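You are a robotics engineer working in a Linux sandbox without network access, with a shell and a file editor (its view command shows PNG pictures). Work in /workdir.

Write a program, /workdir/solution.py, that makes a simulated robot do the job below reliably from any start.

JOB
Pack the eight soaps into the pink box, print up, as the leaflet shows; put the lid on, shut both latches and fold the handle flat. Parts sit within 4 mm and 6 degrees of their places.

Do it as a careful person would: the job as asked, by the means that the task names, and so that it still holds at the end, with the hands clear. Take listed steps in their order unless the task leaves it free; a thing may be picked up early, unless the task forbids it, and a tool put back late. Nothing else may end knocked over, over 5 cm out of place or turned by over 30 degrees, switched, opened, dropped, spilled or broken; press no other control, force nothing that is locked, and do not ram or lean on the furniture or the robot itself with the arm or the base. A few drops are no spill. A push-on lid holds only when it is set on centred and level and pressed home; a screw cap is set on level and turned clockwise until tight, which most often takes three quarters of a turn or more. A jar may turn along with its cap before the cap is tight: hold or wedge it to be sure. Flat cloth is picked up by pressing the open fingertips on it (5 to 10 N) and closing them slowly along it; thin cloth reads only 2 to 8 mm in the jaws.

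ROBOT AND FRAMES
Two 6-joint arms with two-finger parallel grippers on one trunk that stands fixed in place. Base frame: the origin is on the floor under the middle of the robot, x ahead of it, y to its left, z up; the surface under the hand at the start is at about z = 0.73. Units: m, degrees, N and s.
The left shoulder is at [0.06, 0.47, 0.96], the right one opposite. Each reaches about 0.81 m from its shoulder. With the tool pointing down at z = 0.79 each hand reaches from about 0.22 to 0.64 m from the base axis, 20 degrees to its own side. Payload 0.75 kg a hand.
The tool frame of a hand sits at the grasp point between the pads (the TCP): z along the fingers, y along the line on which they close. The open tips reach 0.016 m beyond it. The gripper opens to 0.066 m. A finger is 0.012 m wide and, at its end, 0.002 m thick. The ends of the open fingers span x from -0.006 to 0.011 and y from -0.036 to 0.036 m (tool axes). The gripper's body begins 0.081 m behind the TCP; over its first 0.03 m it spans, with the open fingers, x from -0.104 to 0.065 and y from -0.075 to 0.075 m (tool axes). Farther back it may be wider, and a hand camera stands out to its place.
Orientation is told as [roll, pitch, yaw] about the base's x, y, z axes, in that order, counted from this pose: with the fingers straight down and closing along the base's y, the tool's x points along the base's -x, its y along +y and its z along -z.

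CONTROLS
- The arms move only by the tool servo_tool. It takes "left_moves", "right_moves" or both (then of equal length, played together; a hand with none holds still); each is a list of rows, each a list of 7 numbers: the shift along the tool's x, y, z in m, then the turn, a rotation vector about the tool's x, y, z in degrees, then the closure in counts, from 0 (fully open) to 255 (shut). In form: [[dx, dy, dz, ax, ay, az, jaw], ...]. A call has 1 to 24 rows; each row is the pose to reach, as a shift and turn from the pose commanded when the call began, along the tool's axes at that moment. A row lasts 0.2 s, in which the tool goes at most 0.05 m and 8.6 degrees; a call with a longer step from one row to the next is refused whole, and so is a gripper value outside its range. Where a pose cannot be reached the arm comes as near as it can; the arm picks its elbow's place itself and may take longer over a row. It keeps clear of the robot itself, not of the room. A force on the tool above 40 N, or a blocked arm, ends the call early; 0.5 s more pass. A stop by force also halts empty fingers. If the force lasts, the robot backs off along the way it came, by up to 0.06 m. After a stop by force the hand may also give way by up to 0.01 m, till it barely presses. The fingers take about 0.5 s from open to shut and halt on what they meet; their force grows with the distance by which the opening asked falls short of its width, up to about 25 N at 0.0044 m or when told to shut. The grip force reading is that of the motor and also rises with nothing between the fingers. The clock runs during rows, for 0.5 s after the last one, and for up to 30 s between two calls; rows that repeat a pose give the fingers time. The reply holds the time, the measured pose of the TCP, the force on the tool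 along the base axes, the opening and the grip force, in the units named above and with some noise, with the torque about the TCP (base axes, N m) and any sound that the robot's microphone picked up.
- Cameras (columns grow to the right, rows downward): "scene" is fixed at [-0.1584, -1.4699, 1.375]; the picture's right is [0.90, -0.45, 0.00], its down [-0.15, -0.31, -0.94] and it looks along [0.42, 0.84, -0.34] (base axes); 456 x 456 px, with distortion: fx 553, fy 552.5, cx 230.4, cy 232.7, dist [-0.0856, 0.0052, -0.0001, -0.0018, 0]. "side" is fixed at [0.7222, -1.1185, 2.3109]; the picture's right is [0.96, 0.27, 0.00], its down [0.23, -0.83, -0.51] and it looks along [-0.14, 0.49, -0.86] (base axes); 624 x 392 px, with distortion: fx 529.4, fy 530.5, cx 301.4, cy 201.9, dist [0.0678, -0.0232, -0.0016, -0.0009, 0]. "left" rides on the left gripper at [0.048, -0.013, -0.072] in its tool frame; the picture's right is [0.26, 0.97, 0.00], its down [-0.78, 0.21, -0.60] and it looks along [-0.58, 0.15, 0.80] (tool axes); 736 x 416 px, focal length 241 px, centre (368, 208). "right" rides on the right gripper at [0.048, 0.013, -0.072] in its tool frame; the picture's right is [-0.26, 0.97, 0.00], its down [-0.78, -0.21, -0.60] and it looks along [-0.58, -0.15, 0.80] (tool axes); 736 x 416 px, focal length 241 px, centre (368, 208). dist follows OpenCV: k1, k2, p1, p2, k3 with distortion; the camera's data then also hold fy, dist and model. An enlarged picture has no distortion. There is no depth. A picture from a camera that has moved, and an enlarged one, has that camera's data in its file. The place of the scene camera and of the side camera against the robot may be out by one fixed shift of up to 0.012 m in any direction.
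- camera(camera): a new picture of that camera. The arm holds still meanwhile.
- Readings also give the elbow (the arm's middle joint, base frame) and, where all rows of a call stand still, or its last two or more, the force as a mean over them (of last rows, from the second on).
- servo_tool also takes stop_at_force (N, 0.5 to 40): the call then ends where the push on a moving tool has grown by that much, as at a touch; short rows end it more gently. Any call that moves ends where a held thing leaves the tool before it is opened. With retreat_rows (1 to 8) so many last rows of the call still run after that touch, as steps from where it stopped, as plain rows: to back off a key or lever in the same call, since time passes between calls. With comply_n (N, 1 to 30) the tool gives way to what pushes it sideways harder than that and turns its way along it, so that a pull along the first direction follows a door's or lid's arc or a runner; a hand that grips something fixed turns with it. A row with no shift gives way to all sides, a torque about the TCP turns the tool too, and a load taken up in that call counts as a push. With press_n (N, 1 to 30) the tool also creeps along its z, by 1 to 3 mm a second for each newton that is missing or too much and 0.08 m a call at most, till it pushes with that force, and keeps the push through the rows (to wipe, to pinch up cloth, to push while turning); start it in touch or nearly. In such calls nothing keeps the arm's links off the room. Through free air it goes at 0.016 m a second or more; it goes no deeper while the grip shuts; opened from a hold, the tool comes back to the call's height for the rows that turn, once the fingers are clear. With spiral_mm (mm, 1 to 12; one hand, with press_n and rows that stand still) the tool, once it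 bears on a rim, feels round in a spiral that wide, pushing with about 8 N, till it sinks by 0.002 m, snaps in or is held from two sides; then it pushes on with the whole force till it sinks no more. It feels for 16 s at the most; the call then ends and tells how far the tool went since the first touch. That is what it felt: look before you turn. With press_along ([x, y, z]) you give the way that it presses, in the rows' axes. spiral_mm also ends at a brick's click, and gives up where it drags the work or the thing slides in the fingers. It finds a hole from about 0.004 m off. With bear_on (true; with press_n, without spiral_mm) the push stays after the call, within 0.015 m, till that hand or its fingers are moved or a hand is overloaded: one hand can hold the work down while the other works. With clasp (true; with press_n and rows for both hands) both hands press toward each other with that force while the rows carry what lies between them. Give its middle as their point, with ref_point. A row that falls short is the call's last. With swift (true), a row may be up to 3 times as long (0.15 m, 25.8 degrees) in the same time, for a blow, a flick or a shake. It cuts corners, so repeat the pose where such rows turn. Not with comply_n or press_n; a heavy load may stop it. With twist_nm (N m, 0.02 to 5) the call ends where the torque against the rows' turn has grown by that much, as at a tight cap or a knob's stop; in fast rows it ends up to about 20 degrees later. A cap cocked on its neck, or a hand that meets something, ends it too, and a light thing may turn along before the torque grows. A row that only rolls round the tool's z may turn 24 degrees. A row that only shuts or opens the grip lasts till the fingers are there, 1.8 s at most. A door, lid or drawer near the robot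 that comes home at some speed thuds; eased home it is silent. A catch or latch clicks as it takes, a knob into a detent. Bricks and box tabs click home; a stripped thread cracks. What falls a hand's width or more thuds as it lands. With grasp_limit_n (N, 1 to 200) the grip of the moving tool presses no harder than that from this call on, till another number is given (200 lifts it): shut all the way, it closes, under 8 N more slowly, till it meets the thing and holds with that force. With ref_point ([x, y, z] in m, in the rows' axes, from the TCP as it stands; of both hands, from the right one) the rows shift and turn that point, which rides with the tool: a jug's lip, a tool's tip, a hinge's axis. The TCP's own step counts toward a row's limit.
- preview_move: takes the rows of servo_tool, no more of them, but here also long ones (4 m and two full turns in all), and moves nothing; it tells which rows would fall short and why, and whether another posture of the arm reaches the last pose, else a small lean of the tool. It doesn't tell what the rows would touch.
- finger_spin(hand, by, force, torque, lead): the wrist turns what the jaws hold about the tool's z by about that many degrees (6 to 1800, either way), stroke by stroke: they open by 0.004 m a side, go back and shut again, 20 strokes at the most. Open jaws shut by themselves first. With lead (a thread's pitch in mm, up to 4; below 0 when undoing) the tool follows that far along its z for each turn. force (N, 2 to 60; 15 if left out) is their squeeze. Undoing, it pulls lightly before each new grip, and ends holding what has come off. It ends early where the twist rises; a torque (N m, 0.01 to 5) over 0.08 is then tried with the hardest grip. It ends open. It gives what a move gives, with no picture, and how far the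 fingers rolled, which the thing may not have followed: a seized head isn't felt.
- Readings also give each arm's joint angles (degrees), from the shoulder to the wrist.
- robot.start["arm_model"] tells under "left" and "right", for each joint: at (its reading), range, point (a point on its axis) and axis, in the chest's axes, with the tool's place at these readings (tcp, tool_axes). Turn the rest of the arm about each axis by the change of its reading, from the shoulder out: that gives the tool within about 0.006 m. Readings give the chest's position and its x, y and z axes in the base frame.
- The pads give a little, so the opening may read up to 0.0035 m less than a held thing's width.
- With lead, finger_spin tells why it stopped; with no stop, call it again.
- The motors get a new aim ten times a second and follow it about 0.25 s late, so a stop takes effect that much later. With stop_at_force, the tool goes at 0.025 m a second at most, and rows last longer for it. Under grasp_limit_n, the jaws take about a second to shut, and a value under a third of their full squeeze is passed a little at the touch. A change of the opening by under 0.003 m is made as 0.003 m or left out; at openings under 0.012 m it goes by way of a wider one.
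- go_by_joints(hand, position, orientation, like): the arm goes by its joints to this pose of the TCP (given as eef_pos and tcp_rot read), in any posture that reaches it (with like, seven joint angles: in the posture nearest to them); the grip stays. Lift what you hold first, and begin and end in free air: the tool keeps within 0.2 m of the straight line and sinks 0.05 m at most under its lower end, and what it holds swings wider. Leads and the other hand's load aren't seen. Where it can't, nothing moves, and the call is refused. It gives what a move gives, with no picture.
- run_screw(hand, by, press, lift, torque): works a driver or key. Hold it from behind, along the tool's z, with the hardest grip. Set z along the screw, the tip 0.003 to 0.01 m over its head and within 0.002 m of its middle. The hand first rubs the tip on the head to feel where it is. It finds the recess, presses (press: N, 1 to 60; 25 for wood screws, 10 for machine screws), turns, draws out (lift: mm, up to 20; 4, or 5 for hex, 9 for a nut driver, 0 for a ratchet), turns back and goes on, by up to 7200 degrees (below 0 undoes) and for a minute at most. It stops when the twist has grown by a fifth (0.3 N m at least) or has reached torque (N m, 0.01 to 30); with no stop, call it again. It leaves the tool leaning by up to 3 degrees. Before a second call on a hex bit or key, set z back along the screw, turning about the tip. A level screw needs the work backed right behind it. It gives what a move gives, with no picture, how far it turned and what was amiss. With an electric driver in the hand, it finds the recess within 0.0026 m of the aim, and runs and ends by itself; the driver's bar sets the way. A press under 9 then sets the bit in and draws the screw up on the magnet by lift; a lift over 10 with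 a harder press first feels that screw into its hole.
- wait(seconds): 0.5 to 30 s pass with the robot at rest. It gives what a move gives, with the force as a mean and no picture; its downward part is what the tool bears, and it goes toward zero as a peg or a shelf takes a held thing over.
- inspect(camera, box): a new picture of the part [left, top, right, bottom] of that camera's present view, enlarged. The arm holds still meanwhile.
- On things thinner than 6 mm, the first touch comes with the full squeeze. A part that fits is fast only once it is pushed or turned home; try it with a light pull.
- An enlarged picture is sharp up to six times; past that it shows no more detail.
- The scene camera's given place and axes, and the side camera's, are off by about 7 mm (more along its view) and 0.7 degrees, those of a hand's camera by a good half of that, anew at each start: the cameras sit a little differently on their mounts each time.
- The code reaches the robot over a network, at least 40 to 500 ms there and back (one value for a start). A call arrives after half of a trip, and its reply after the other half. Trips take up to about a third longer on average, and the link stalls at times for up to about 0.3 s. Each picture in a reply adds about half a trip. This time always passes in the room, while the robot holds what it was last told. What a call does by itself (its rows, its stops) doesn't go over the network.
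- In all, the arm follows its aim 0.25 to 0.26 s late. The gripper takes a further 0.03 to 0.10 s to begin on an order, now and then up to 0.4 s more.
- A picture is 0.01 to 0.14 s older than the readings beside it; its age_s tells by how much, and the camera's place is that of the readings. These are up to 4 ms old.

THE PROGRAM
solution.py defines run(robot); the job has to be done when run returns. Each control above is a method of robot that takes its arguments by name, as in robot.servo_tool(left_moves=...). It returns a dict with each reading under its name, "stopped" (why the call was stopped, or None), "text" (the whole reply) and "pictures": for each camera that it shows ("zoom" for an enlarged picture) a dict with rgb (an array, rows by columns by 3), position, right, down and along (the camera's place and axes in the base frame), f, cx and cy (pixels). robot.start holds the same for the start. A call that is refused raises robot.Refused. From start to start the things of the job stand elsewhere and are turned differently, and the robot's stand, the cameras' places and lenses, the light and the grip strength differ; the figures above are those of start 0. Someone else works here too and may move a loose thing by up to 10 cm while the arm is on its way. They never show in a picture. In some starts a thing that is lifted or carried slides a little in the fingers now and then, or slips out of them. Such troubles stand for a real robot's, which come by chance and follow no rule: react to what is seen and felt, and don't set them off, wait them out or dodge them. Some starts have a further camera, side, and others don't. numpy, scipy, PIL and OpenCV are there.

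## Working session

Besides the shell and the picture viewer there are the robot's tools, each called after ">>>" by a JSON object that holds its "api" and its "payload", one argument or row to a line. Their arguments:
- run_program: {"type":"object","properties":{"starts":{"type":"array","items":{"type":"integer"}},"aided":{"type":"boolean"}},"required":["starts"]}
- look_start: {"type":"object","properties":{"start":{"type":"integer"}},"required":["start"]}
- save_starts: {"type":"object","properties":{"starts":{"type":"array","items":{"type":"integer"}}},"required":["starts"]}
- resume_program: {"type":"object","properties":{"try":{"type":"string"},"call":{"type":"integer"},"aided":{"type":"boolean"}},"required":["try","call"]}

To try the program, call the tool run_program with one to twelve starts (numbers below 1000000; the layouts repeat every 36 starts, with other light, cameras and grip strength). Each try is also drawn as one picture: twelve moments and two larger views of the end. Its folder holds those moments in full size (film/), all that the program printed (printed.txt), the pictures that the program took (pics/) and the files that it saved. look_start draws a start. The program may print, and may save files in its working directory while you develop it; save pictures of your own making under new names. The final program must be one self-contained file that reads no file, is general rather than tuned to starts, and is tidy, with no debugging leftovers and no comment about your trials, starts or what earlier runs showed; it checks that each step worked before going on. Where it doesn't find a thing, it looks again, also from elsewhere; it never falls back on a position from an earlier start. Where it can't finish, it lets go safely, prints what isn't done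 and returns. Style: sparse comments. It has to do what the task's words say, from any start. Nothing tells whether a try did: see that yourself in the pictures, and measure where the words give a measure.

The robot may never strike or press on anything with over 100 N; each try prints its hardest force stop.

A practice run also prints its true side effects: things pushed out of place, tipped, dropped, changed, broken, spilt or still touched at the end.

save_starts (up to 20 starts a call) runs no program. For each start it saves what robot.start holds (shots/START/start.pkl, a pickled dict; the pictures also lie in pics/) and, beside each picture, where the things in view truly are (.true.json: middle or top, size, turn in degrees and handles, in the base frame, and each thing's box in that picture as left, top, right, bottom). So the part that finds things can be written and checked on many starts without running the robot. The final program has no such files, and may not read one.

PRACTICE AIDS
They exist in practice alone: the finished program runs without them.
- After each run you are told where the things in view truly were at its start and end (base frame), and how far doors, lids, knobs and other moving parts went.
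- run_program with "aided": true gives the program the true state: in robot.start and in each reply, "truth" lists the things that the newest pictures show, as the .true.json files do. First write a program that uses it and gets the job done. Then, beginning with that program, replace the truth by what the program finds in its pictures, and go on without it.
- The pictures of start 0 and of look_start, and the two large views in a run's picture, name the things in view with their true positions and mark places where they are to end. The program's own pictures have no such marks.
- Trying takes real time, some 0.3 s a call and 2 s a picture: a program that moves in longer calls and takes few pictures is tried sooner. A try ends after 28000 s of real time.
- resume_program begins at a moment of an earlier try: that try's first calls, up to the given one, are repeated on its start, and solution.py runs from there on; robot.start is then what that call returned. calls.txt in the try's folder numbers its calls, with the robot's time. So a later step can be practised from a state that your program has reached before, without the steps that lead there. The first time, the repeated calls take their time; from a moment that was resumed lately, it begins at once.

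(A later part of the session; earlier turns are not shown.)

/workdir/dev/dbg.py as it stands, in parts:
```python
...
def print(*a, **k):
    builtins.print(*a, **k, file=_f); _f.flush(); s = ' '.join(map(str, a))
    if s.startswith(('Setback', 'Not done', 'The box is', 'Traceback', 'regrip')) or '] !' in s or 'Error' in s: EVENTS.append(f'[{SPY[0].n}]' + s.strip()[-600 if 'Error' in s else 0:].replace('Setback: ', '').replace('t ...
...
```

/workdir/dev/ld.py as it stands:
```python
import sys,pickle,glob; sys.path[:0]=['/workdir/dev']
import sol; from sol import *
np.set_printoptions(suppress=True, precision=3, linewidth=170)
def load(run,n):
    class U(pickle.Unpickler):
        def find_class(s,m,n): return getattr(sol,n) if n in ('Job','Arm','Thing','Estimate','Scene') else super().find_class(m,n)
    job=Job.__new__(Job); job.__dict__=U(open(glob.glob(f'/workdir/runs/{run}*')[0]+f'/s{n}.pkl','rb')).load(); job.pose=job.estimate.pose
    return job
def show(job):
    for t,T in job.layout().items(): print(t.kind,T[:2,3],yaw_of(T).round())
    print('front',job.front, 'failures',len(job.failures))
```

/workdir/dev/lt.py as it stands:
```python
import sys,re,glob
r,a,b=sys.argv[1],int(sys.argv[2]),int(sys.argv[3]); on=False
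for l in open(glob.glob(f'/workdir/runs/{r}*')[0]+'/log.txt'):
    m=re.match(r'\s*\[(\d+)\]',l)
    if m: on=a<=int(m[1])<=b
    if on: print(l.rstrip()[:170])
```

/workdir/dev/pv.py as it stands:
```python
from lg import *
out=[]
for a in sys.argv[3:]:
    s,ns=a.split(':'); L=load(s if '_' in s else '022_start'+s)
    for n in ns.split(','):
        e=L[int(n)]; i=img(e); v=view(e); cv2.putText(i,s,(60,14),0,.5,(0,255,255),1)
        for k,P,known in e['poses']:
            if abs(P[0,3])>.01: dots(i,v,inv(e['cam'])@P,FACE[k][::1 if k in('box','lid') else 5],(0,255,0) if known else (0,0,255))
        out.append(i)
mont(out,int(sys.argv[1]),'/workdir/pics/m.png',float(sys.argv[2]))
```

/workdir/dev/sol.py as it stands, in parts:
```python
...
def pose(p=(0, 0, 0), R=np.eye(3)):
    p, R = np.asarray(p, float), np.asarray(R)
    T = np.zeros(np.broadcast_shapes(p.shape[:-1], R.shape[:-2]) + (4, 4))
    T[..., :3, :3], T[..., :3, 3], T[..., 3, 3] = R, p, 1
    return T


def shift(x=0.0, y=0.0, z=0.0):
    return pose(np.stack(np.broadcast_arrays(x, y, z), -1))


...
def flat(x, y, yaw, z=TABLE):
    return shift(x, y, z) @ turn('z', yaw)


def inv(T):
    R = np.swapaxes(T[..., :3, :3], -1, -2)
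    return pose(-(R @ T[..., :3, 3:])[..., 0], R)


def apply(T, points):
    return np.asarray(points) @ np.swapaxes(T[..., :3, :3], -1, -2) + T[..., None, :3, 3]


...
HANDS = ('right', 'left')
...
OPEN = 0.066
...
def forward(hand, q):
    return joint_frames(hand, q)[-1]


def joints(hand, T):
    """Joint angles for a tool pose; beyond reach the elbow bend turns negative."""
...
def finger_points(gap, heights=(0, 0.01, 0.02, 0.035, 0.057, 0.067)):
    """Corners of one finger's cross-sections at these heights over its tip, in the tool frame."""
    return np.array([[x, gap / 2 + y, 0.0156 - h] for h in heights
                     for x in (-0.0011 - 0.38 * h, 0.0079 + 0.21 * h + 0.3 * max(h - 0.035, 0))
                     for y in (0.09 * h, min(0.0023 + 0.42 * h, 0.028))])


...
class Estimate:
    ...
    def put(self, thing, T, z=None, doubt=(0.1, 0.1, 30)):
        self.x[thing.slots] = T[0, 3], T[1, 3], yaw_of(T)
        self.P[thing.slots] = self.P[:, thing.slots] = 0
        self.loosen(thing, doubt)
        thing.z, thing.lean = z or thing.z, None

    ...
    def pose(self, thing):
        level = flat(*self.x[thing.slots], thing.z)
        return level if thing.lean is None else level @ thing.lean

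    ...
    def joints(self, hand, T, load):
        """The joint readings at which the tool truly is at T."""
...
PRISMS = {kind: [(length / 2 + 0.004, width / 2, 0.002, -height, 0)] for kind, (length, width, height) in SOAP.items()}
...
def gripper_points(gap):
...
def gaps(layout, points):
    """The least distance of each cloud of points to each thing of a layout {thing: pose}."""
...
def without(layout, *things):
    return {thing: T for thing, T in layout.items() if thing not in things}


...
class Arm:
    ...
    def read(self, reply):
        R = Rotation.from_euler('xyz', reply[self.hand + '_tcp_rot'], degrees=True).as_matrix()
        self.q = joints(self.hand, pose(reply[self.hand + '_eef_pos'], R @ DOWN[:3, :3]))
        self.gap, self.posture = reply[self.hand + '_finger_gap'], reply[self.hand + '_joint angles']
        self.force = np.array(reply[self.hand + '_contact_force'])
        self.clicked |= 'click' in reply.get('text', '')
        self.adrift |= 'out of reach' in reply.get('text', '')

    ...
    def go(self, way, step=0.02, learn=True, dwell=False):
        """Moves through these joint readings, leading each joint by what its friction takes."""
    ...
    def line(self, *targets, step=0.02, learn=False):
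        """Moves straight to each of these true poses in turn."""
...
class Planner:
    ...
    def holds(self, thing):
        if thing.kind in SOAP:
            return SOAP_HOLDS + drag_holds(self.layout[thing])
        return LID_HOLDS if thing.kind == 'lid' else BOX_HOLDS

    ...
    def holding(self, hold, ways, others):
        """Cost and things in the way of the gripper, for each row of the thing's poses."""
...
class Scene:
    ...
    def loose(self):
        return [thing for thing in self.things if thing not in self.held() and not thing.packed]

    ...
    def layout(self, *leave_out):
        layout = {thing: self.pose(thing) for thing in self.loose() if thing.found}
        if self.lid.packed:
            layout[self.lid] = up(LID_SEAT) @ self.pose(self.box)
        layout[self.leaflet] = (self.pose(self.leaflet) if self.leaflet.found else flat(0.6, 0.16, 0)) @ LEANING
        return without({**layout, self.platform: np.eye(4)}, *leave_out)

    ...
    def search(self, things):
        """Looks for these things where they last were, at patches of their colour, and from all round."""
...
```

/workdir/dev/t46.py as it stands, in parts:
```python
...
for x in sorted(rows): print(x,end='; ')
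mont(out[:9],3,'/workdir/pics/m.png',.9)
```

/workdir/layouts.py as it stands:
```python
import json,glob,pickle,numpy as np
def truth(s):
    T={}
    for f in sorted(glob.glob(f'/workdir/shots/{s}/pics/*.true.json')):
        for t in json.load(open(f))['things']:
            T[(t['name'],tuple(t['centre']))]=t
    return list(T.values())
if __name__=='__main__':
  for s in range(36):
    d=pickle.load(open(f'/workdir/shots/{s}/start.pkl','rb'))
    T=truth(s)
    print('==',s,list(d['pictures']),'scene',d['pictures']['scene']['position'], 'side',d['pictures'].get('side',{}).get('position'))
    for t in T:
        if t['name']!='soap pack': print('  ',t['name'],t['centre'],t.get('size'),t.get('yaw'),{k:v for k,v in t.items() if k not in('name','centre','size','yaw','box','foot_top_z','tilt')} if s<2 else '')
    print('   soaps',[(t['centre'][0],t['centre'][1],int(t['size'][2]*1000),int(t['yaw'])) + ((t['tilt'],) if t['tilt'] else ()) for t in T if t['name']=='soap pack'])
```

>>> {"api": "run_program", "payload": {
  "starts": [142,143],
  "aided": true
}}

```text
start 142: the program ran to its end; ended at 29 s after 259 calls; force stops 0; side effects: none; picture: runs/027_start142/film.png
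truly, at the start (base frame, m): storage box middle [0.392, -0.137, 0.805], turned -90.0 degrees; soap pack middle [0.223, 0.287, 0.747], turned -82.0 degrees; soap pack middle [0.433, 0.105, 0.747], turned -90.0 degrees; soap pack middle [0.539, 0.306, 0.745], turned -75.0 degrees; soap pack middle [0.241, -0.072, 0.752], turned -82.0 degrees; soap pack middle [0.43, 0.249, 0.752], turned -82.0 degrees; soap pack middle [0.271, 0.117, 0.747], turned 129.0 degrees; soap pack middle [0.542, 0.128, 0.747], turned -108.0 degrees; soap pack middle [0.322, 0.263, 0.745], turned -98.0 degrees; soap box lid middle [0.536, -0.511, 0.741], turned 138.0 degrees; pink box left latch middle [0.392, 0.019, 0.841], turned to 168.0 degrees (shut 0.0, open 168.0); pink box right latch middle [0.393, -0.292, 0.841], turned to 168.0 degrees (shut 0.0, open 168.0)
truly, at the end (base frame, m): storage box middle [0.392, -0.137, 0.805], turned -90.0 degrees; soap pack middle [0.223, 0.287, 0.747], turned -82.0 degrees; soap pack middle [0.433, 0.105, 0.747], turned -90.0 degrees; soap pack middle [0.539, 0.306, 0.745], turned -75.0 degrees; soap pack middle [0.241, -0.072, 0.752], turned -82.0 degrees; soap pack middle [0.43, 0.249, 0.752], turned -82.0 degrees; soap pack middle [0.271, 0.117, 0.747], turned 129.0 degrees; soap pack middle [0.542, 0.128, 0.747], turned -108.0 degrees; soap pack middle [0.322, 0.263, 0.745], turned -98.0 degrees; soap box lid middle [0.536, -0.511, 0.741], turned 138.0 degrees; pink box left latch middle [0.392, 0.019, 0.841], turned to 168.0 degrees (shut 0.0, open 168.0); pink box right latch middle [0.393, -0.292, 0.841], turned to 168.0 degrees (shut 0.0, open 168.0)
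truly, parts that move: pink box left latch turns from 0 (shut) to 168 (open) degrees: 168 at the start, 168 to 168 on the way, 168 at the end; pink box right latch turns from 0 (shut) to 168 (open) degrees: 168 at the start, 168 to 168 on the way, 168 at the end; soap lid carry handle turns from 0 (shut) to 90 (open) degrees: 90 at the start, 90 to 90 on the way, 90 at the end
255 left hand would fall short: row 10, 11, 12, 13, 14, 15, 16, 17, 18, 19, 20, 21, 22, 23, 24 (row 10: the arm would meet the robot's body; short by 0.006 m and 0.0 degrees; no clear posture reaches the last pose from here)
 wall 80

start 143: the program ran to its end; ended at 53 s after 260 calls; force stops 0; side effects: none; picture: runs/027_start143/film.png
truly, at the start (base frame, m): storage box middle [0.325, -0.233, 0.805], turned -88.0 degrees; soap pack middle [0.229, 0.176, 0.747], turned -91.0 degrees; soap pack middle [0.373, 0.046, 0.747], turned 91.0 degrees; soap pack middle [0.547, 0.309, 0.745], turned -118.0 degrees; soap pack middle [0.255, 0.033, 0.752], turned 81.0 degrees; soap pack middle [0.429, 0.271, 0.752], turned -105.0 degrees; soap pack middle [0.567, -0.188, 0.747], turned 92.0 degrees; soap pack middle [0.502, 0.001, 0.747], turned -101.0 degrees; soap pack middle [0.31, 0.176, 0.745], turned -91.0 degrees; soap box lid middle [0.426, -0.59, 0.741], turned -176.0 degrees; pink box left latch middle [0.321, -0.077, 0.841], turned to 168.0 degrees (shut 0.0, open 168.0); pink box right latch middle [0.329, -0.389, 0.841], turned to 168.0 degrees (shut 0.0, open 168.0)
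truly, at the end (base frame, m): storage box middle [0.325, -0.233, 0.805], turned -88.0 degrees; soap pack middle [0.229, 0.176, 0.747], turned -91.0 degrees; soap pack middle [0.373, 0.046, 0.747], turned 91.0 degrees; soap pack middle [0.547, 0.309, 0.745], turned -118.0 degrees; soap pack middle [0.255, 0.033, 0.752], turned 81.0 degrees; soap pack middle [0.429, 0.271, 0.752], turned -105.0 degrees; soap pack middle [0.567, -0.188, 0.747], turned 92.0 degrees; soap pack middle [0.502, 0.001, 0.747], turned -101.0 degrees; soap pack middle [0.31, 0.176, 0.745], turned -91.0 degrees; soap box lid middle [0.426, -0.59, 0.741], turned -176.0 degrees; pink box left latch middle [0.321, -0.077, 0.841], turned to 168.0 degrees (shut 0.0, open 168.0); pink box right latch middle [0.329, -0.389, 0.841], turned to 168.0 degrees (shut 0.0, open 168.0)
truly, parts that move: pink box left latch turns from 0 (shut) to 168 (open) degrees: 168 at the start, 168 to 168 on the way, 168 at the end; pink box right latch turns from 0 (shut) to 168 (open) degrees: 168 at the start, 168 to 168 on the way, 168 at the end; soap lid carry handle turns from 0 (shut) to 90 (open) degrees: 90 at the start, 90 to 90 on the way, 90 at the end
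256 left hand would fall short: row 17, 18, 19, 20, 21, 22, 23, 24 (row 17: the arm would meet the robot's body; short by 0.006 m and 0.0 degrees; no clear posture reaches the last pose from here)
 wall 92
```

```bash
cd /workdir/dev && cat > t51.py <<'EOF'
from ld import *
import re,collections
rows=[];why=collections.Counter()
for s in (142,143):
    for hand,y,z,yaw,tilt,roll,T,q,text in pickle.load(open(f'/workdir/runs/027_start{s}/probe.pkl','rb')):
        m=re.search(r'\(row (\d+): ([^;]*); short by ([\d.]+) m and ([\d.]+)',text)
        why[m[2] if m else text[:40]]+=1
        if m and 'body' in m[2]:
            k=int(m[1])-1; rows.append((hand,y,z,yaw,tilt,roll,T[k],q[k],k,float(m[3])))
        elif not m: rows.append((hand,y,z,yaw,tilt,roll,T[-1],q[-1],24,0))
print(why)
pickle.dump(rows,open('probe_rows.pkl','wb'))
class P: kind='platform'
pl={P:np.eye(4)}
pts=gripper_points(OPEN)
for z in (0.745,0.765,0.79,0.83):
  for hand in HANDS:
    r=sorted([x for x in rows if x[2]==z and x[0]==hand and x[4]==0 and x[5]==0],key=lambda x:x[3])
    print(z,hand,' '.join(f"[y{x[1]:.1f} {x[3]:.0f}: {x[6][0,3]+.0025:.3f} g{gaps(pl,apply(x[6],pts))[0]*1000+2.5:.0f}]" for x in r))
EOF
python t51.py
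```

```text
Counter({"the arm would meet the robot's body": 510, 'every row is in reach': 1})
0.745 right [y-0.1 -59: 0.242 g4] [y-0.1 -50: 0.237 g3] [y-0.1 -27: 0.222 g-8] [y0.0 -25: 0.222 g-8] [y-0.1 9: 0.237 g6] [y-0.1 14: 0.237 g6] [y-0.1 31: 0.232 g4] [y-0.1 52: 0.237 g2] [y-0.1 69: 0.247 g6] [y-0.1 76: 0.247 g5] [y-0.1 82: 0.247 g6] [y0.0 93: 0.247 g7] [y0.0 100: 0.247 g6] [y-0.1 111: 0.247 g6] [y0.0 137: 0.237 g-24] [y-0.1 144: 0.232 g-29] [y-0.1 153: 0.222 g-33]
0.745 left [y0.3 -139: 0.232 g-29] [y0.3 -115: 0.247 g7] [y0.3 -110: 0.247 g6] [y0.1 -101: 0.247 g5] [y0.2 -95: 0.247 g6] [y0.0 -76: 0.247 g5] [y0.1 -71: 0.247 g6] [y0.2 -46: 0.237 g6] [y0.0 -46: 0.237 g6] [y0.2 -44: 0.237 g8] [y0.2 -36: 0.232 g6] [y0.0 -35: 0.232 g5] [y0.3 -33: 0.232 g4] [y0.3 -13: 0.237 g6] [y0.0 -1: 0.232 g2] [y0.0 3: 0.232 g2] [y0.0 4: 0.232 g1] [y0.2 28: 0.222 g-7] [y0.2 52: 0.242 g8]
0.765 right [y-0.1 -61: 0.237 g-2] [y-0.1 -56: 0.237 g0] [y-0.1 -52: 0.237 g2] [y0.0 -51: 0.237 g3] [y-0.1 -32: 0.227 g-1] [y-0.1 -7: 0.207 g-24] [y-0.1 7: 0.207 g-24] [y0.0 46: 0.232 g1] [y-0.1 58: 0.237 g-1] [y-0.1 60: 0.237 g-2] [y-0.1 76: 0.237 g-5] [y-0.1 84: 0.232 g-9] [y0.0 97: 0.232 g-9] [y-0.1 103: 0.237 g-5] [y0.0 111: 0.237 g-4]
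0.765 left [y0.3 -149: 0.227 g-44] [y0.2 -131: 0.232 g-22] [y0.0 -129: 0.232 g-20] [y0.3 -119: 0.237 g-2] [y0.3 -119: 0.237 g-2] [y0.1 -99: 0.237 g-4] [y0.1 -60: 0.237 g-1] [y0.0 -46: 0.232 g1] [y0.0 -34: 0.227 g-0] [y0.0 -26: 0.222 g-8] [y0.2 -8: 0.207 g-24] [y0.0 -7: 0.207 g-24] [y0.3 18: 0.217 g-14] [y0.1 40: 0.232 g5] [y0.1 57: 0.237 g0]
0.79 right [y-0.1 -65: 0.232 g-8] [y-0.1 -46: 0.227 g-4] [y-0.1 -42: 0.227 g-2] [y0.0 -38: 0.222 g-5] [y-0.1 -8: 0.202 g-29] [y-0.1 6: 0.198 g-34] [y0.0 7: 0.198 g-34] [y-0.1 18: 0.207 g-24] [y-0.1 26: 0.217 g-13] [y-0.1 46: 0.227 g-4] [y-0.1 74: 0.232 g-10] [y-0.1 76: 0.232 g-10] [y-0.1 149: 0.222 g-41]
0.79 left [y0.0 -155: 0.217 g-42] [y0.3 -154: 0.217 g-42] [y0.3 -123: 0.232 g-11] [y0.1 -100: 0.232 g-9] [y0.1 -78: 0.232 g-10] [y0.1 -72: 0.232 g-9] [y0.3 -39: 0.227 g-0] [y0.2 -37: 0.222 g-4] [y0.2 -33: 0.222 g-6] [y0.1 -3: 0.198 g-33] [y0.0 35: 0.222 g-5]
0.83 right [y0.0 -56: 0.212 g-23] [y0.0 -49: 0.207 g-24] [y-0.1 -29: 0.202 g-20] [y-0.1 -27: 0.202 g-19] [y-0.1 -13: 0.193 g-24] [y0.0 3: 0.188 g-24] [y0.0 28: 0.202 g-19] [y0.0 54: 0.212 g-23] [y-0.1 75: 0.217 g-23] [y-0.1 120: 0.212 g-23] [y0.0 123: 0.207 g-23] [y-0.1 130: 0.207 g-23] [y0.0 148: 0.198 g-22]
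0.83 left [y0.1 -152: 0.198 g-20] [y0.3 -144: 0.202 g-21] [y0.0 -129: 0.207 g-23] [y0.3 -128: 0.212 g-23] [y0.0 -123: 0.207 g-23] [y0.0 -121: 0.207 g-23] [y0.2 -113: 0.212 g-23] [y0.0 -97: 0.212 g-23] [y0.2 -94: 0.212 g-23] [y0.3 -70: 0.217 g-23] [y0.0 -56: 0.212 g-23] [y0.2 -51: 0.212 g-22] [y0.0 -50: 0.212 g-21] [y0.1 -39: 0.207 g-20] [y0.3 -38: 0.207 g-20] [y0.0 -36: 0.202 g-24] [y0.0 -9: 0.188 g-24] [y0.1 3: 0.188 g-24] [y0.1 16: 0.193 g-24] [y0.3 20: 0.198 g-20] [y0.3 46: 0.212 g-19] [y0.1 63: 0.212 g-23]
```

```bash
cd /workdir/dev && cat > t52.py <<'EOF'
from ld import *
rows=pickle.load(open('probe_rows.pkl','rb')); pts=gripper_points(OPEN)
img=np.full((900,900,3),255,np.uint8)
def px(x,z): return int((x-0.05)*3600),int((1.0-z)*3200)
n=len(pts)//2; nf=len(finger_points(OPEN))
part=np.r_[[0]*nf,[1]*12,[2]*4,[3]*7,[4]*7]; part=np.r_[part,part]
col=[(0,0,0),(255,0,0),(0,160,0),(0,0,255),(200,0,200)]
for r in rows:
    if r[8]==24: continue
    c=apply(r[6],pts)+[0.0025,0,0]
    for p,k in zip(c,part): cv2.circle(img,px(p[0],p[2]),1,col[k],-1)
for x in np.arange(0.06,0.3,0.02): cv2.line(img,px(x,.72),px(x,1),(200,200,200),1); cv2.putText(img,f'{x:.2f}',px(x,.725),0,.4,(0,0,0))
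for z in np.arange(0.74,1,0.02): cv2.line(img,px(0.05,z),px(0.3,z),(200,200,200),1); cv2.putText(img,f'{z:.2f}',px(0.05,z),0,.4,(0,0,0))
a=cv2.imread('/workdir/start0/pics/000_scene.png'); a=cv2.resize(a,(900,900))
cv2.imwrite('/workdir/pics/m.png',np.hstack([img,a]))
EOF
python t52.py
```

```text
(no output)
```

View /workdir/pics/m.png

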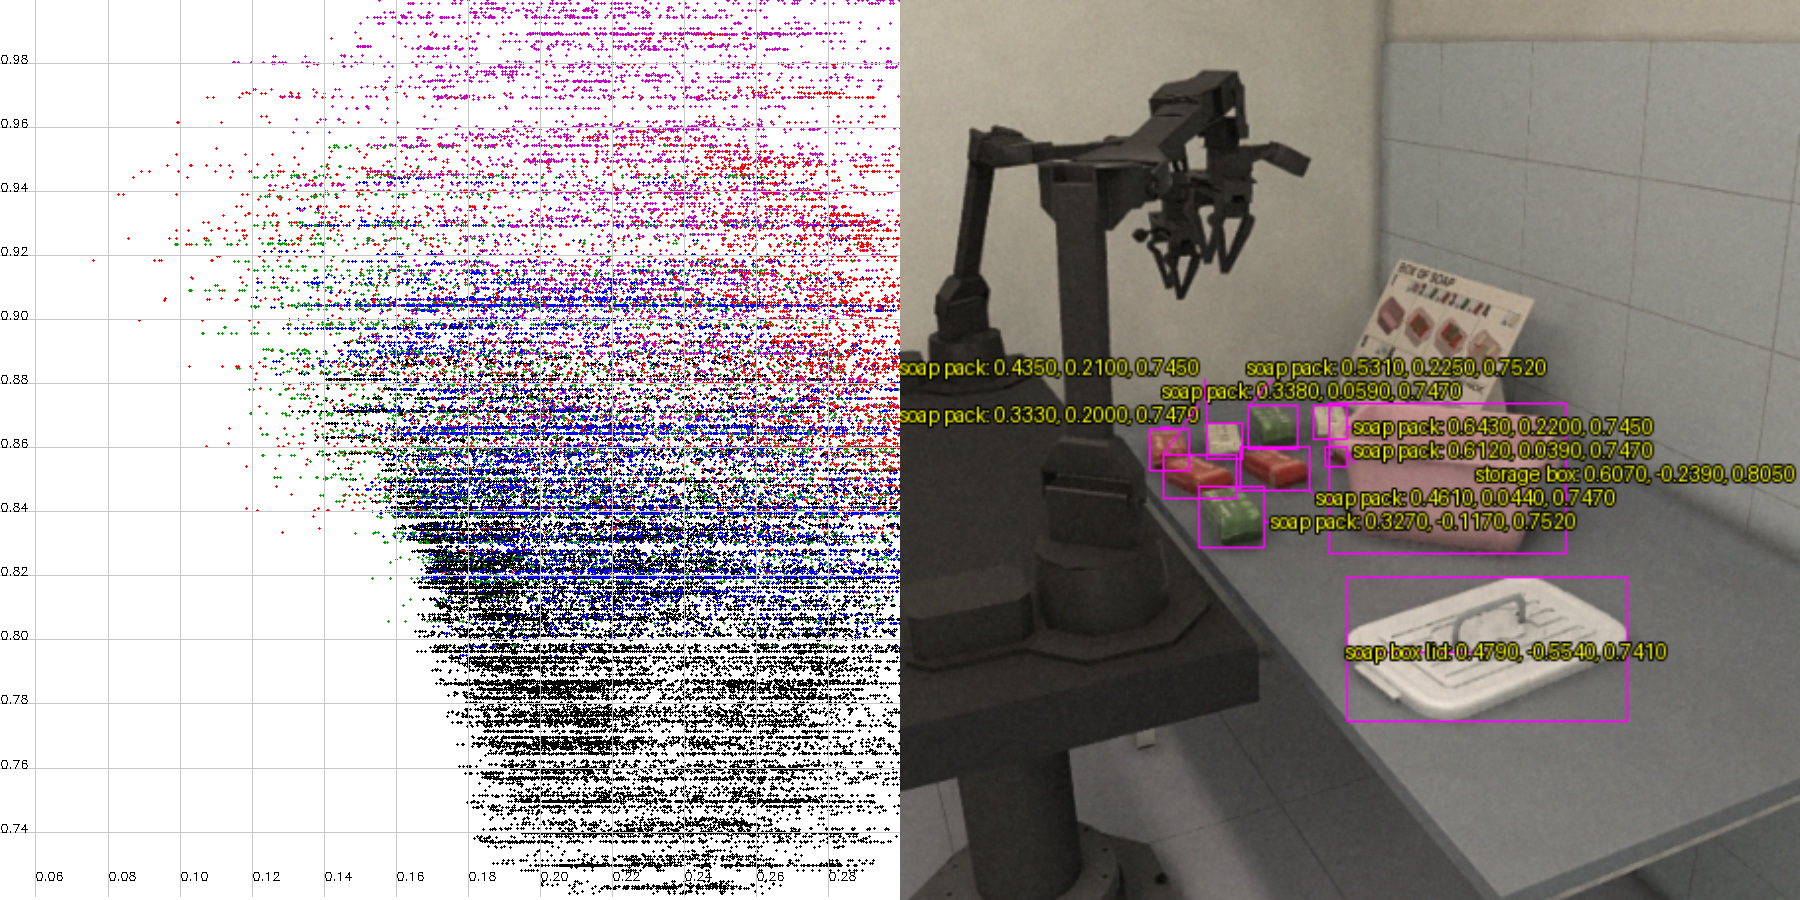

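```bash
cd /workdir/dev && cat > t53.py <<'EOF'
from ld import *
L=pickle.load(open('/workdir/runs/026_start143/log.pkl','rb'))
for e in L:
    if 184<=e['n']<=222:
        print(e['n'],e['hand'],[(t['centre'],t['yaw'],t.get('tilt')) for t in e['truth'] if t['name']=='soap pack' and t['centre'][0]<0.36])
G=pickle.load(open('/workdir/runs/026_start143/go.pkl','rb'))
for g in G:
    if 186<=g['n']<=197: print(g['n'],g['hand'],g['q0'].round(1),g['c0'].round(1),g['q'].round(1),forward(g['hand'],g['q'])[:3,3],g['force'])
EOF
python t53.py; grep -n "stopped" -A0 ../runs/026_start143/printed.txt | head -3; grep -h "^pressing\|^dragging" ../runs/026_*/log.txt | cut -c1-110 | head -60
```

```text
184 right [([0.229, 0.176, 0.747], -91.0, 0), ([0.31, 0.176, 0.745], -91.0, 0)]
187 left [([0.229, 0.176, 0.747], -91.0, 0), ([0.31, 0.176, 0.745], -91.0, 0)]
199 right [([0.244, 0.074, 0.747], -91.0, 0), ([0.31, 0.176, 0.745], -91.0, 0)]
203 right [([0.244, 0.074, 0.747], -91.0, 0), ([0.31, 0.176, 0.745], -91.0, 0)]
211 right [([0.239, 0.07, 0.775], -91.0, 1), ([0.31, 0.176, 0.745], -91.0, 0)]
217 left [([0.237, 0.065, 0.747], -90.0, 0), ([0.31, 0.176, 0.745], -91.0, 0)]
222 right [([0.237, 0.065, 0.747], -90.0, 0), ([0.31, 0.176, 0.745], -91.0, 0)]
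186 left [-11.5 103.7 106.5  -0.5  87.1  -0.2] [-12.3 104.2 106.3   0.4  87.8  -1.3] [-57.8  58.5 102.8  -4.3  57.3 -19.8] [0.228 0.18  0.816] [-1.3  2.5  1.2]
188 left [-57.8  58.5 102.7  -4.2  57.3 -19.9] [-57.9  57.5 102.1  -4.2  57.2 -19.9] [-56.6  55.4 103.3  -4.7  53.6 -18.5] [0.233 0.183 0.794] [-0.6 -2.2  1.7]
194 left [-62.2  40.9  78.4  -4.5  63.6 -24.3] [-62.2  40.9  78.4  -4.5  63.6 -24.3] [-62.2  44.4  77.5  -4.5  68.2 -24.6] [0.248 0.082 0.814] [ 1.3  0.4 -3. ]
195 left [-62.2  44.4  77.5  -4.5  68.2 -24.6] [-62.2  45.7  76.9  -4.5  68.5 -25. ] [-11.  102.5 106.5  -0.6  87.1   1. ] [0.284 0.424 1.038] [ 2.8 -1.   2.3]
197 right [-19.1 101.2 106.2   1.9  86.8 -17.4] [-18.7 102.2 106.3   0.9  86.9 -16.8] [ 70.5  26.3  44.1   6.6  60.6 -20. ] [0.241 0.103 0.809] [0.7 1.2 1.2]
1:[78]regrip [0.    9.    0.005] 0.005137241867804648; [193][193] ! stopped in row 6 (left hand): force on tool passed its limit at 40 N (readings are from after stop); commanded pose is now measured one; [193]left arm was stopped; [199]red soap lies elsewhere; [212][212] ! heard: thud; [212][212] ! stopped in row 7 (right hand): held thing left tool; commanded pose is now measured one; [212]right arm was stopped; [227][227] ! right hand out of reach, approached as far as arm can: row 1 (row 1: arm would meet robot's body; short by 0.003 m and 0.0 degrees); [492][492] ! heard: click; [521]a latch has not shut; [546][546] ! heard: click; [562]handle is not flat; [580]The box is packed and shut. wall 850
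pressing [-0.2  2.2  1.6] [ 0.2  1.6 32.1] [-59.  54. 104.  -5.  47. -21.] [ 0.1 -2.6  0.2  0.2 -0.3  0.2]
dragging [13.1 37.8  1.8] [ 0.3 -6.2  9.8]
dragging [23.5 72.2  1.9] [-0.1 -5.6 10.2]
dragging [ 35.1 107.2   2. ] [ 0.4 -5.6 10.5]
dragging [ 45.5 142.    2.1] [ 1.5 -5.2  8.1]
pressing [-1.   0.2  4.9] [ 7.  -3.9 23.1] [-33.  20.  44.  -7.  29.   8.] [-0.1 -3.2  2.6  0.   1.3  0.1]
dragging [-40.   16.4   4.3] [ 7.5 -3.  14.1]
dragging [-70.6  25.4   3.8] [ 7.2 -3.5 12.2]
dragging [-101.7   34.1    3.9] [ 7.9 -4.4 11.8]
dragging [-135.4   42.7    3.5] [ 6.5 -2.5 11.4]
dragging [-166.4   51.6    3.1] [ 6.7 -3.4 10.7]
pressing [-0.5 -0.4  3.7] [ 9.2 -2.  22.1] [-16.  30.  63.  -5.  31.   6.] [-0.1 -3.1  1.7  1.1  1.5 -0.8]
dragging [-44.2  11.1   3.5] [ 8.7 -1.9 14.9]
dragging [-78.4  20.2   3. ] [ 7.7 -2.6 13.1]
pressing [-3.   1.4  3.5] [ 5.7 -3.  23.9] [-36.  28.  57.  -1.  33.  -1.] [-0.1 -3.   1.9  1.3  1.2 -0.8]
dragging [-36.4 -13.    3.4] [ 8.2 -2.8 14.1]
dragging [-61.6 -29.1   3.3] [ 8.5  0.5 23.7]
dragging [-93.5 -49.    3.1] [ 8.8 -0.1 22.7]
dragging [-126.1  -67.5    3. ] [ 6.5  1.5 23.3]
dragging [-160.2  -89.7    2.9] [ 0.9  6.4 18.3]
pressing [-2.2 -1.   1.6] [10.4  1.3 21.1] [ 13.  14.  26.   0.  66. -32.] [-0.  -3.2  0.9 -1.4  0.9  0.2]
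dragging [-30.1  -9.4   1.8] [ 9.4  2.8 12.8]
dragging [-52.5 -18.5   1.8] [ 8.4  2.9 13.1]
pressing [-3.1  0.2  4.1] [ 5.1  0.  23.9] [-23.  23.  53.  -4.  22.   4.] [ 0.1 -2.9  2.3  1.3  1.3 -0.7]
dragging [-42.3  10.4   4.1] [ 9.2 -3.3 15.5]
dragging [-73.9  19.5   3.6] [ 8.6 -2.8 13.1]
dragging [-106.7   29.4    3.3] [ 8.3 -3.  14.2]
dragging [-137.7   37.9    3.2] [ 7.9 -2.5 13.3]
dragging [-169.7   46.4    2.6] [ 7.7 -2.6 13.4]
pressing [-2.8  1.6  2.1] [ 4.  -3.5 22.6] [-53.  34.  66.  -0.  42.  -2.] [-0.1 -3.3  1.7  0.1  0.5 -0.1]
dragging [ 17.8 -10.7   2. ] [-9.6  7.2 23.4]
dragging [ 41.1 -22.    2. ] [-9.6  7.1 23.3]
pressing [-3.5 -0.7  4.1] [ 9.3  4.  24.4] [22. 24. 54.  0. 19. -4.] [-0.1 -3.3  2.1 -1.4  2.1  1. ]
dragging [-20.8 -31.8   4.1] [ 5.2  5.  13.9]
dragging [-27.4 -63.1   4.3] [ 7.8  6.1 13.1]
dragging [-32.6 -87.6   3.8] [ 9.3 10.1 25.1]
dragging [ -38.3 -122.4    3.4] [ 9.2  8.4 25.3]
dragging [ -45.3 -154.9    3.3] [ 5.2  7.2 26.1]
dragging [ -52.4 -187.1    3.1] [ 5.8  7.1 26.8]
pressing [-3.3  1.9  4.2] [10.  -6.3 22.6] [-40.  19.  43.  -0.  25.   2.] [-0.3 -3.6  1.8  1.   1.9 -0.7]
dragging [-37.7   3.8   4.3] [ 8.5 -2.9 14.9]
dragging [-69.7  -0.9   4.2] [ 7.7 -3.4 13.7]
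dragging [-102.6   -3.8    3.6] [ 6.  -1.  15.1]
dragging [-125.2   -7.7    3.6] [ 9.2 -2.5 21.4]
dragging [-164.7  -12.2    3.4] [ 5.3 -2.1 13.1]
pressing [-0.8  1.4  3.6] [ 6.1 -5.1 21.2] [-50.  29.  59. -23.  35.  46.] [-0.5 -2.9  1.8  1.2  1.1 -0.3]
dragging [ 5.4 18.3  3.5] [  0.4 -11.6  22.6]
dragging [22.2 43.7  3.3] [-2.9 -5.8 23.1]
dragging [39.2 67.4  2.8] [-5.2 -6.4 23.1]
dragging [61.  95.9  2.5] [-5.7 -2.1 20.2]
pressing [0.1 2.3 1. ] [-0.4  4.4 30.6] [-57.  54. 104.  -4.  52. -18.] [-0.3 -2.6  0.7  0.2 -1.2 -0.1]
dragging [  8.4 -35.4   1.1] [-2.8 10.  24.6]
dragging [ 12.6 -67.5   1.3] [-2.  11.3 24.3]
pressing [-2.8  2.2  3.1] [ 7.4 -2.1 23.4] [-25.  26.  55.   3.  32.  -5.] [-0.2 -3.3  1.8  0.9  1.4 -0.4]
dragging [-43.1  19.6   2.8] [ 8.7 -3.8 12.7]
dragging [-74.9  33.2   2.7] [ 8.3 -4.  12. ]
dragging [-106.9   47.2    2.1] [ 6.8 -3.9 10.9]
```

```bash
cd /workdir/dev && cat > t54.py <<'EOF'
from ld import *
import sol
rows=[r for r in pickle.load(open('probe_rows.pkl','rb')) if r[8]<24]; pts=gripper_points(OPEN)
class P: kind='platform'
T=shift(0.0025)@np.array([r[6] for r in rows]); z=np.array([r[2] for r in rows])
for pr in ([(0.165,0.65,0,0.83,0.93)],[(0.172,.65,0,.76,.822),(0.162,.65,0,.76,.85),(0.155,.65,0,.76,.87),(0.14,.65,0,.76,.92)],[(0.17,.65,0,.76,.83),(0.157,.65,0,.76,.865),(0.14,.65,0,.76,.92)],[(0.17,.65,0,.76,.84),(0.15,.65,0,.76,.92)]):
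    sol.PRISMS['platform']=pr
    g=gaps({P:np.eye(4)},apply(T,pts))[:,0]*1000
    print(pr); [print('  ',h,np.percentile(g[z==h],[0,10,50,90,100]).round(1)) for h in (0.745,0.765,0.79,0.83)]
# estimate frame minus read frame near the robot
d=[]
for f in glob.glob('/workdir/runs/02[46]_*/log.pkl'):
    for e in pickle.load(open(f,'rb')):
        if 'mount' in e:
            t=e['cam']@inv(e['mount']); r=forward(e['hand'],e['q'])
            if r[0,3]<0.3 and r[2,3]<0.86: d.append(((t@shift(z=-.075))[:3,3]-(r@shift(z=-.075))[:3,3])*1000)
d=np.array(d); print(len(d),np.percentile(d,[0,5,50,95,100],axis=0).round(1))
EOF
python t54.py; python - <<'EOF'
import sys; sys.path.insert(0,'/workdir/dev')
from layouts import truth
print(sorted((min(t['centre'][0] for t in truth(s) if t['name']=='soap pack'),s) for s in range(36))[:12])
EOF
```

```text
[(0.165, 0.65, 0, 0.83, 0.93)]
   0.745 [-36.3 -11.    3.    8.1  11.7]
   0.765 [-44.  -23.7  -3.7   3.7  10. ]
   0.79 [-45.6 -37.  -11.8  -2.    6.2]
   0.83 [-41.7 -36.5 -24.1 -13.   -5. ]
[(0.172, 0.65, 0, 0.76, 0.822), (0.162, 0.65, 0, 0.76, 0.85), (0.155, 0.65, 0, 0.76, 0.87), (0.14, 0.65, 0, 0.76, 0.92)]
   0.745 [-29.6  -7.5  -0.8   4.9   9.9]
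   0.765 [-32.7 -10.5  -1.7   2.2   3.4]
   0.79 [-34.6 -14.6  -0.3   3.4   5.8]
   0.83 [-24.3 -16.2  -2.4   2.6   4.8]
[(0.17, 0.65, 0, 0.76, 0.83), (0.157, 0.65, 0, 0.76, 0.865), (0.14, 0.65, 0, 0.76, 0.92)]
   0.745 [-28.5  -6.9   0.5   3.7  10.4]
   0.765 [-32.7 -11.8  -0.7   2.7   5.3]
   0.79 [-34.6 -14.1  -0.5   5.4   7.1]
   0.83 [-24.3 -16.2  -2.6   3.8   5.2]
[(0.17, 0.65, 0, 0.76, 0.84), (0.15, 0.65, 0, 0.76, 0.92)]
   0.745 [-36.5  -9.6  -0.7   2.5   4.5]
   0.765 [-42.7  -8.7  -1.3   1.9   5. ]
   0.79 [-36.3 -22.   -2.7   2.6   6.2]
   0.83 [-26.8 -23.3  -9.8   0.4   3. ]
139 [[-11.1 -14.8 -12.1]
 [ -7.9 -10.9  -3.9]
 [  2.9   2.9   0.6]
 [ 12.7  10.9   4.6]
 [ 14.5  13.1   6.6]]
[(0.223, 34), (0.229, 35), (0.23, 14), (0.23, 16), (0.233, 18), (0.235, 17), (0.236, 1), (0.24, 20), (0.264, 8), (0.272, 29), (0.275, 7), (0.276, 3)]
```

```bash
cd /workdir/dev && cat > t55.py <<'EOF'
from ld import *
job=load('026_start155',198)
c=[t for t in job.loose() if t.kind=='cream' and job.pose(t)[0,3]<0.6][0]
job.estimate.put(c,flat(0.47,0.17,0)); show(job)
P=Planner(job.estimate,job.layout(),job.front,job.failures); L=job.layout()
for red in [t for t in job.loose() if t.kind=='red']:
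  print(L[red][:2,3])
  for h in P.holds(red):
    c,b=P.holding(h,L[red][None,None],without(L,red))
    T=L[red]@h.grip
    q=job.estimate.joints(h.hand,T,0.2)
    if np.isfinite(c[0]): print(h.how,h.hand,round(h.cost,2),c,[t.kind for t,x in zip(without(L,red),b[0]) if x],q.round())
EOF
python t55.py
```

```text
box [ 0.435 -0.3  ] -81.0
lid [ 0.594 -0.662] 88.0
red [ 0.691 -0.094] 94.0
red [ 0.691 -0.094] 94.0
cream [0.47 0.17] 0.0
green [0.593 0.188] -88.0
cream [0.701 0.171] -107.0
leaflet [0.87 0.07] -6.0
platform [0. 0.] 0.0
front 0.3445699729882844 failures 0
[ 0.691 -0.094]
drag right 3.18 [0.946] ['red'] [29. 15. 36.  2. 31.  0.]
drag right 4.05 [0.849] ['box', 'red'] [28. 18. 46.  6. 17. 86.]
drag right 4.3 [0.988] ['box', 'red'] [ 35.  13.  37. -45.  34. 156.]
[ 0.691 -0.094]
drag right 3.18 [0.946] ['red'] [29. 15. 36.  2. 31.  0.]
drag right 4.05 [0.849] ['box', 'red'] [28. 18. 46.  6. 17. 86.]
drag right 4.3 [0.989] ['box', 'red'] [ 35.  13.  37. -45.  34. 156.]
```

View /workdir/runs/026_start155/film.png

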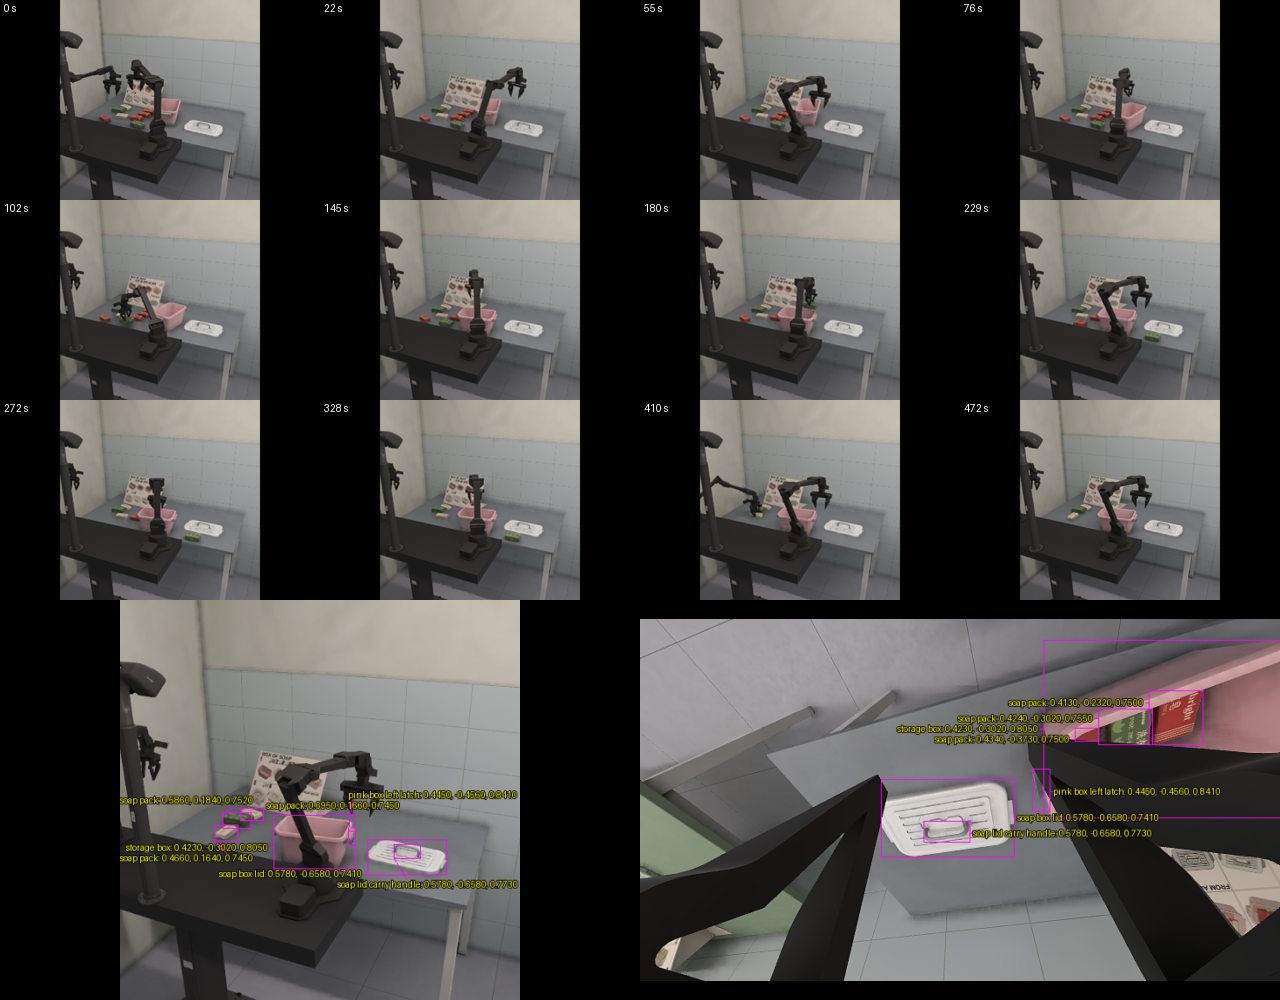

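```bash
cd /workdir/dev && cat > t56.py <<'EOF'
from ld import *
L=pickle.load(open('/workdir/runs/026_start155/log.pkl','rb')); last=None
for e in L:
    r=[(tuple(T[:2,3].round(3).tolist()),k) for kind,T,k in e['poses'] if kind=='red']
    key=[(np.round(np.array(p)/0.03).tolist(),k) for p,k in r]
    if key!=last: print(e['n'],e['hand'],r,[(i,round(m,2),round(s,2)) for i,T,_,m,s in e['seen'] if 2<=i<6])
    last=key
EOF
python t56.py
```

```text
7 right [((0.632, -0.13), True), ((0.711, -0.146), True), ((0.0, 0.0), False), ((0.0, 0.0), False)] [(2, np.float32(0.92), np.float32(0.94)), (3, np.float32(0.91), np.float32(0.94))]
9 right [((0.622, -0.102), True), ((0.702, -0.11), True), ((0.0, 0.0), False), ((0.0, 0.0), False)] []
13 right [((0.63, -0.103), True), ((0.71, -0.113), True), ((0.0, 0.0), False), ((0.0, 0.0), False)] []
20 left [((0.671, -0.106), True), ((0.71, -0.113), True), ((0.386, 0.199), True), ((0.503, -0.063), True)] [(4, np.float32(0.89), np.float32(0.94)), (5, np.float32(0.87), np.float32(0.94)), (2, np.float32(0.89), np.float32(0.94))]
22 left [((0.675, -0.101), True), ((0.71, -0.113), True), ((0.385, 0.199), True), ((0.506, -0.06), True)] [(4, np.float32(0.89), np.float32(0.94))]
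25 left [((0.694, -0.092), True), ((0.697, -0.095), True), ((0.398, 0.204), True), ((0.524, -0.054), True)] [(5, np.float32(0.89), np.float32(0.94))]
108 right [((0.691, -0.094), True), ((0.691, -0.094), True), ((0.371, 0.02), True), ((0.52, -0.055), True)] [(4, np.float32(0.95), np.float32(0.72))]
128 right [((0.691, -0.094), True), ((0.691, -0.094), True), ((0.435, -0.3), True), ((0.52, -0.055), True)] [(4, np.float32(0.7), np.float32(0.73))]
147 right [((0.691, -0.094), True), ((0.691, -0.094), True), ((0.425, -0.23), True), ((0.52, -0.055), True)] [(4, np.float32(0.82), np.float32(0.81))]
172 right [((0.691, -0.094), True), ((0.691, -0.094), True), ((0.425, -0.229), True), ((0.447, -0.371), True)] [(5, np.float32(0.86), np.float32(0.81))]
```

```bash
cd /workdir/dev && for r in 155 140 142 143 146 147 122 123 127 128 136 139; do echo "$r: $(grep -m1 -B30 checkpoint ../runs/026_start$r/log.txt | grep ' l sees' | sed 's/0\.[0-9]*//g; s/  */ /g; s/ l sees//' | tr -d '\n')"; done; echo; python lt.py 026_start123 528 600
```

```text
155:  [20] r r r c  [22] r c c  [25] b r g c  [28] r c c g 
140:  [21] b1.00 r r r g c c  [23] g c c r r g  [25] b r r r g c g c  [27] r c 
142:  [22] r r g c  [24] r r g c r r g c  [26] b r r g c  [28] l r c 
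143:  [20] r r g c  [22] g c r c g  [24] b r r r c  [26] r c 
146:  [22] b r c r r g c  [24] r r g c r  [26] b r r r g  [28] r c g 
147:  [20] r r c c g  [22] r r g c c g  [25] b1.00 r r r g c c  [27] r r c 
122:  [23] r r g c c  [25] g c c r g  [27] b r r r g c  [29] r c 
123:  [21] r r g c c  [23] g c r g  [25] b r r g g c  [27] r r g lost:c  [29] r c 
127:  [23] b1.00 r g r r g c  [25] r r r g c  [27] b r r g g c  [29] r g c c 
128:  [22] b r r r g c  [24] r r g c r g c  [26] b r r r g c  [28] r c 
136:  [21] b r c r r g c  [23] r r g c  [25] b r r g c c g  [27] r g c 
139:  [21] b g r r r c c g  [23] r r g c g r r  [25] b r r c  [27] r r c g c 

   [529] ! heard: click
at (11, 18) [ 0.5  0.2 -4.1] [-0.6  2.  -2.8] [-0.3  2.6  0.1  0.1  0.   0.4]
   [532] l sees b0.93
surprise 9 [-2.1 -5.9 -2.1]
latch True False [('rl', 0.0), ('ch', 88.2), ('ll', 0.0), [0.459, -0.237, 97.0]]
-- checkpoint 532 cpu 81 wall 781
   [535] r sees b1.00
handle score 0.0078
handle -3.0 [('ch', 88.2), ('ll', 0.0), ('rl', 0.0), [0.459, -0.237, 97.0]]
pushed [-3.5 -0.1 -2.9] [-9.6 -4.6  0.5]
   [542] r sees b1.00
handle score 0.0071
handle -5.0 [('ch', 92.0), ('ll', 0.0), ('rl', 0.0), [0.464, -0.236, 98.0]]
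pushed [-1.1  2.8 10.5] [-11.8  -3.5  12.3]
   [549] r sees b0.81
handle score 0.0051
handle None [('ch', 92.0), ('ll', 0.0), ('rl', 0.0), [0.497, -0.229, 99.0]]
Setback: the handle is not seen
   [551] r sees b0.97
handle score 0.0079
handle -5.0 [('ch', 92.0), ('ll', 0.0), ('rl', 0.0), [0.497, -0.229, 99.0]]
pushed [ 0.4  1.9 16.8] [-14.  -4.  14.]
   [558] r sees b0.78
handle score 0.0037
handle None [('ch', 92.0), ('ll', 0.0), ('rl', 0.0), [0.528, -0.221, 100.0]]
Setback: the handle is not seen
   [560] r sees b0.99
handle score 0.0069
handle -6.0 [('ch', 92.0), ('ll', 0.0), ('rl', 0.0), [0.528, -0.221, 100.0]]
pushed [-1.6  4.  14.5] [-14.4  -5.8  13.8]
   [569] r sees b0.76
handle score 0.0049
handle None [('ch', 92.0), ('ll', 0.0), ('rl', 0.0), [0.559, -0.212, 101.0]]
Setback: the handle is not seen
   [571] r sees b1.00
handle score 0.0076
handle -6.0 [('ch', 92.0), ('ll', 0.0), ('rl', 0.0), [0.559, -0.212, 101.0]]
pushed [-1.6  3.8 16.6] [-13.8  -4.9   8.6]
   [579] r sees b0.96
handle score 0.0073
handle -4.0 [('ch', 91.9), ('ll', 0.0), ('rl', 0.0), [0.588, -0.203, 101.0]]
Setback: the handle is not flat
   [582] r sees b1.00
handle score 0.0073
handle -5.0 [('ch', 91.9), ('ll', 0.0), ('rl', 0.0), [0.588, -0.203, 101.0]]
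pushed [-1.1  1.6 13.2] [-13.8  -5.    9. ]
   [595] r sees b0.89
handle score 0.0069
handle -6.0 [('ch', 91.9), ('ll', 0.0), ('rl', 0.0), [0.616, -0.196, 102.0]]
Setback: the handle is not flat
   [598] r sees b1.00
handle score 0.008
handle -5.0 [('ch', 91.9), ('ll', 0.0), ('rl', 0.0), [0.616, -0.196, 102.0]]
pushed [-0.8  3.1 12.1] [-13.4  -6.2   7.7]
```

```bash
cd /workdir/dev && for d in ../runs/02[246]_start*; do python - "$d" <<'EOF'
import sys,re
t=open(sys.argv[1]+'/log.txt').read()
r=re.findall(r"handle score ([\d.]+)\nhandle (\S+) .*?'ch', ([-\d.]+)",t)
if r: print(sys.argv[1][8:],' '.join(f'{a}/{90-float(c):.0f}({float(s)*1000:.0f})' for s,a,c in r[:9]))
EOF
done; python pv.py 2 1.2 026_start123:535,549 026_start147:505,528 2>&1 | tail -1; grep -B2 "^handle score" ../runs/026_start147/log.txt | grep sees
```

```text
022_start101 3.0/5(13) 16.0/16(12) 58.0/57(9) 94.0/90(11)
022_start102 -3.0/-2(10) -4.0/-2(10) 14.0/13(10) 61.0/59(9) 94.0/90(12)
022_start103 0.0/-0(12) -14.0/15(11) -64.0/61(11) -89.0/90(10)
022_start108 -4.0/4(11) -15.0/15(11) -73.0/65(8) -90.0/90(14)
022_start109 -4.0/-2(10) -4.0/-2(12) 7.0/8(12) 57.0/56(11) 94.0/90(10)
022_start112 1.0/-0(17) -18.0/19(14) -72.0/66(13) -89.0/90(16)
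024_start101 -4.0/-2(14) -4.0/-2(14) 8.0/10(14) 61.0/59(11) 94.0/90(12)
024_start105 1.0/-0(12) -21.0/20(10) -67.0/63(10) -90.0/90(12)
024_start113 -5.0/5(8) -75.0/68(9) -90.0/90(9)
024_start115 -37.0/31(12) -68.0/63(12) -89.0/90(14)
024_start125 -2.0/4(11) -19.0/18(10) -67.0/63(9) -88.0/90(13)
024_start131 -1.0/1(12) -19.0/20(11) -69.0/63(11) -89.0/90(15)
026_start122 -39.0/32(9) -67.0/63(10) -90.0/90(11)
026_start123 -3.0/2(8) -5.0/-2(7) None/-2(5) -5.0/-2(8) None/-2(4) -6.0/-2(7) None/-2(5) -6.0/-2(8) -4.0/-2(7)
026_start127 -2.0/3(15) -14.0/15(14) -67.0/64(11) -90.0/90(12)
026_start128 -3.0/-1(19) -3.0/-2(19) 8.0/8(16) 59.0/56(13) 94.0/90(24)
026_start139 -10.0/13(18) -72.0/60(12) -90.0/90(12)
026_start140 -4.0/-2(12) -4.0/-2(13) 6.0/7(12) 56.0/54(10) 94.0/90(10)
026_start143 -45.0/36(10) -43.0/35(10) -43.0/35(11) -65.0/62(9) -90.0/90(12)
026_start146 -5.0/-2(9) -5.0/-2(9) -4.0/-2(9) -3.0/-2(9) 8.0/9(9) 57.0/56(11) 94.0/90(9)
026_start147 -3.0/-1(11) -4.0/-2(11) 8.0/9(12) 56.0/55(11) 94.0/90(10)
KeyError: 505
   [498] r sees b1.00  
   [506] r sees b1.00  
   [513] r sees b1.00  
   [521] r sees b1.00  
   [528] r sees b1.00  
```

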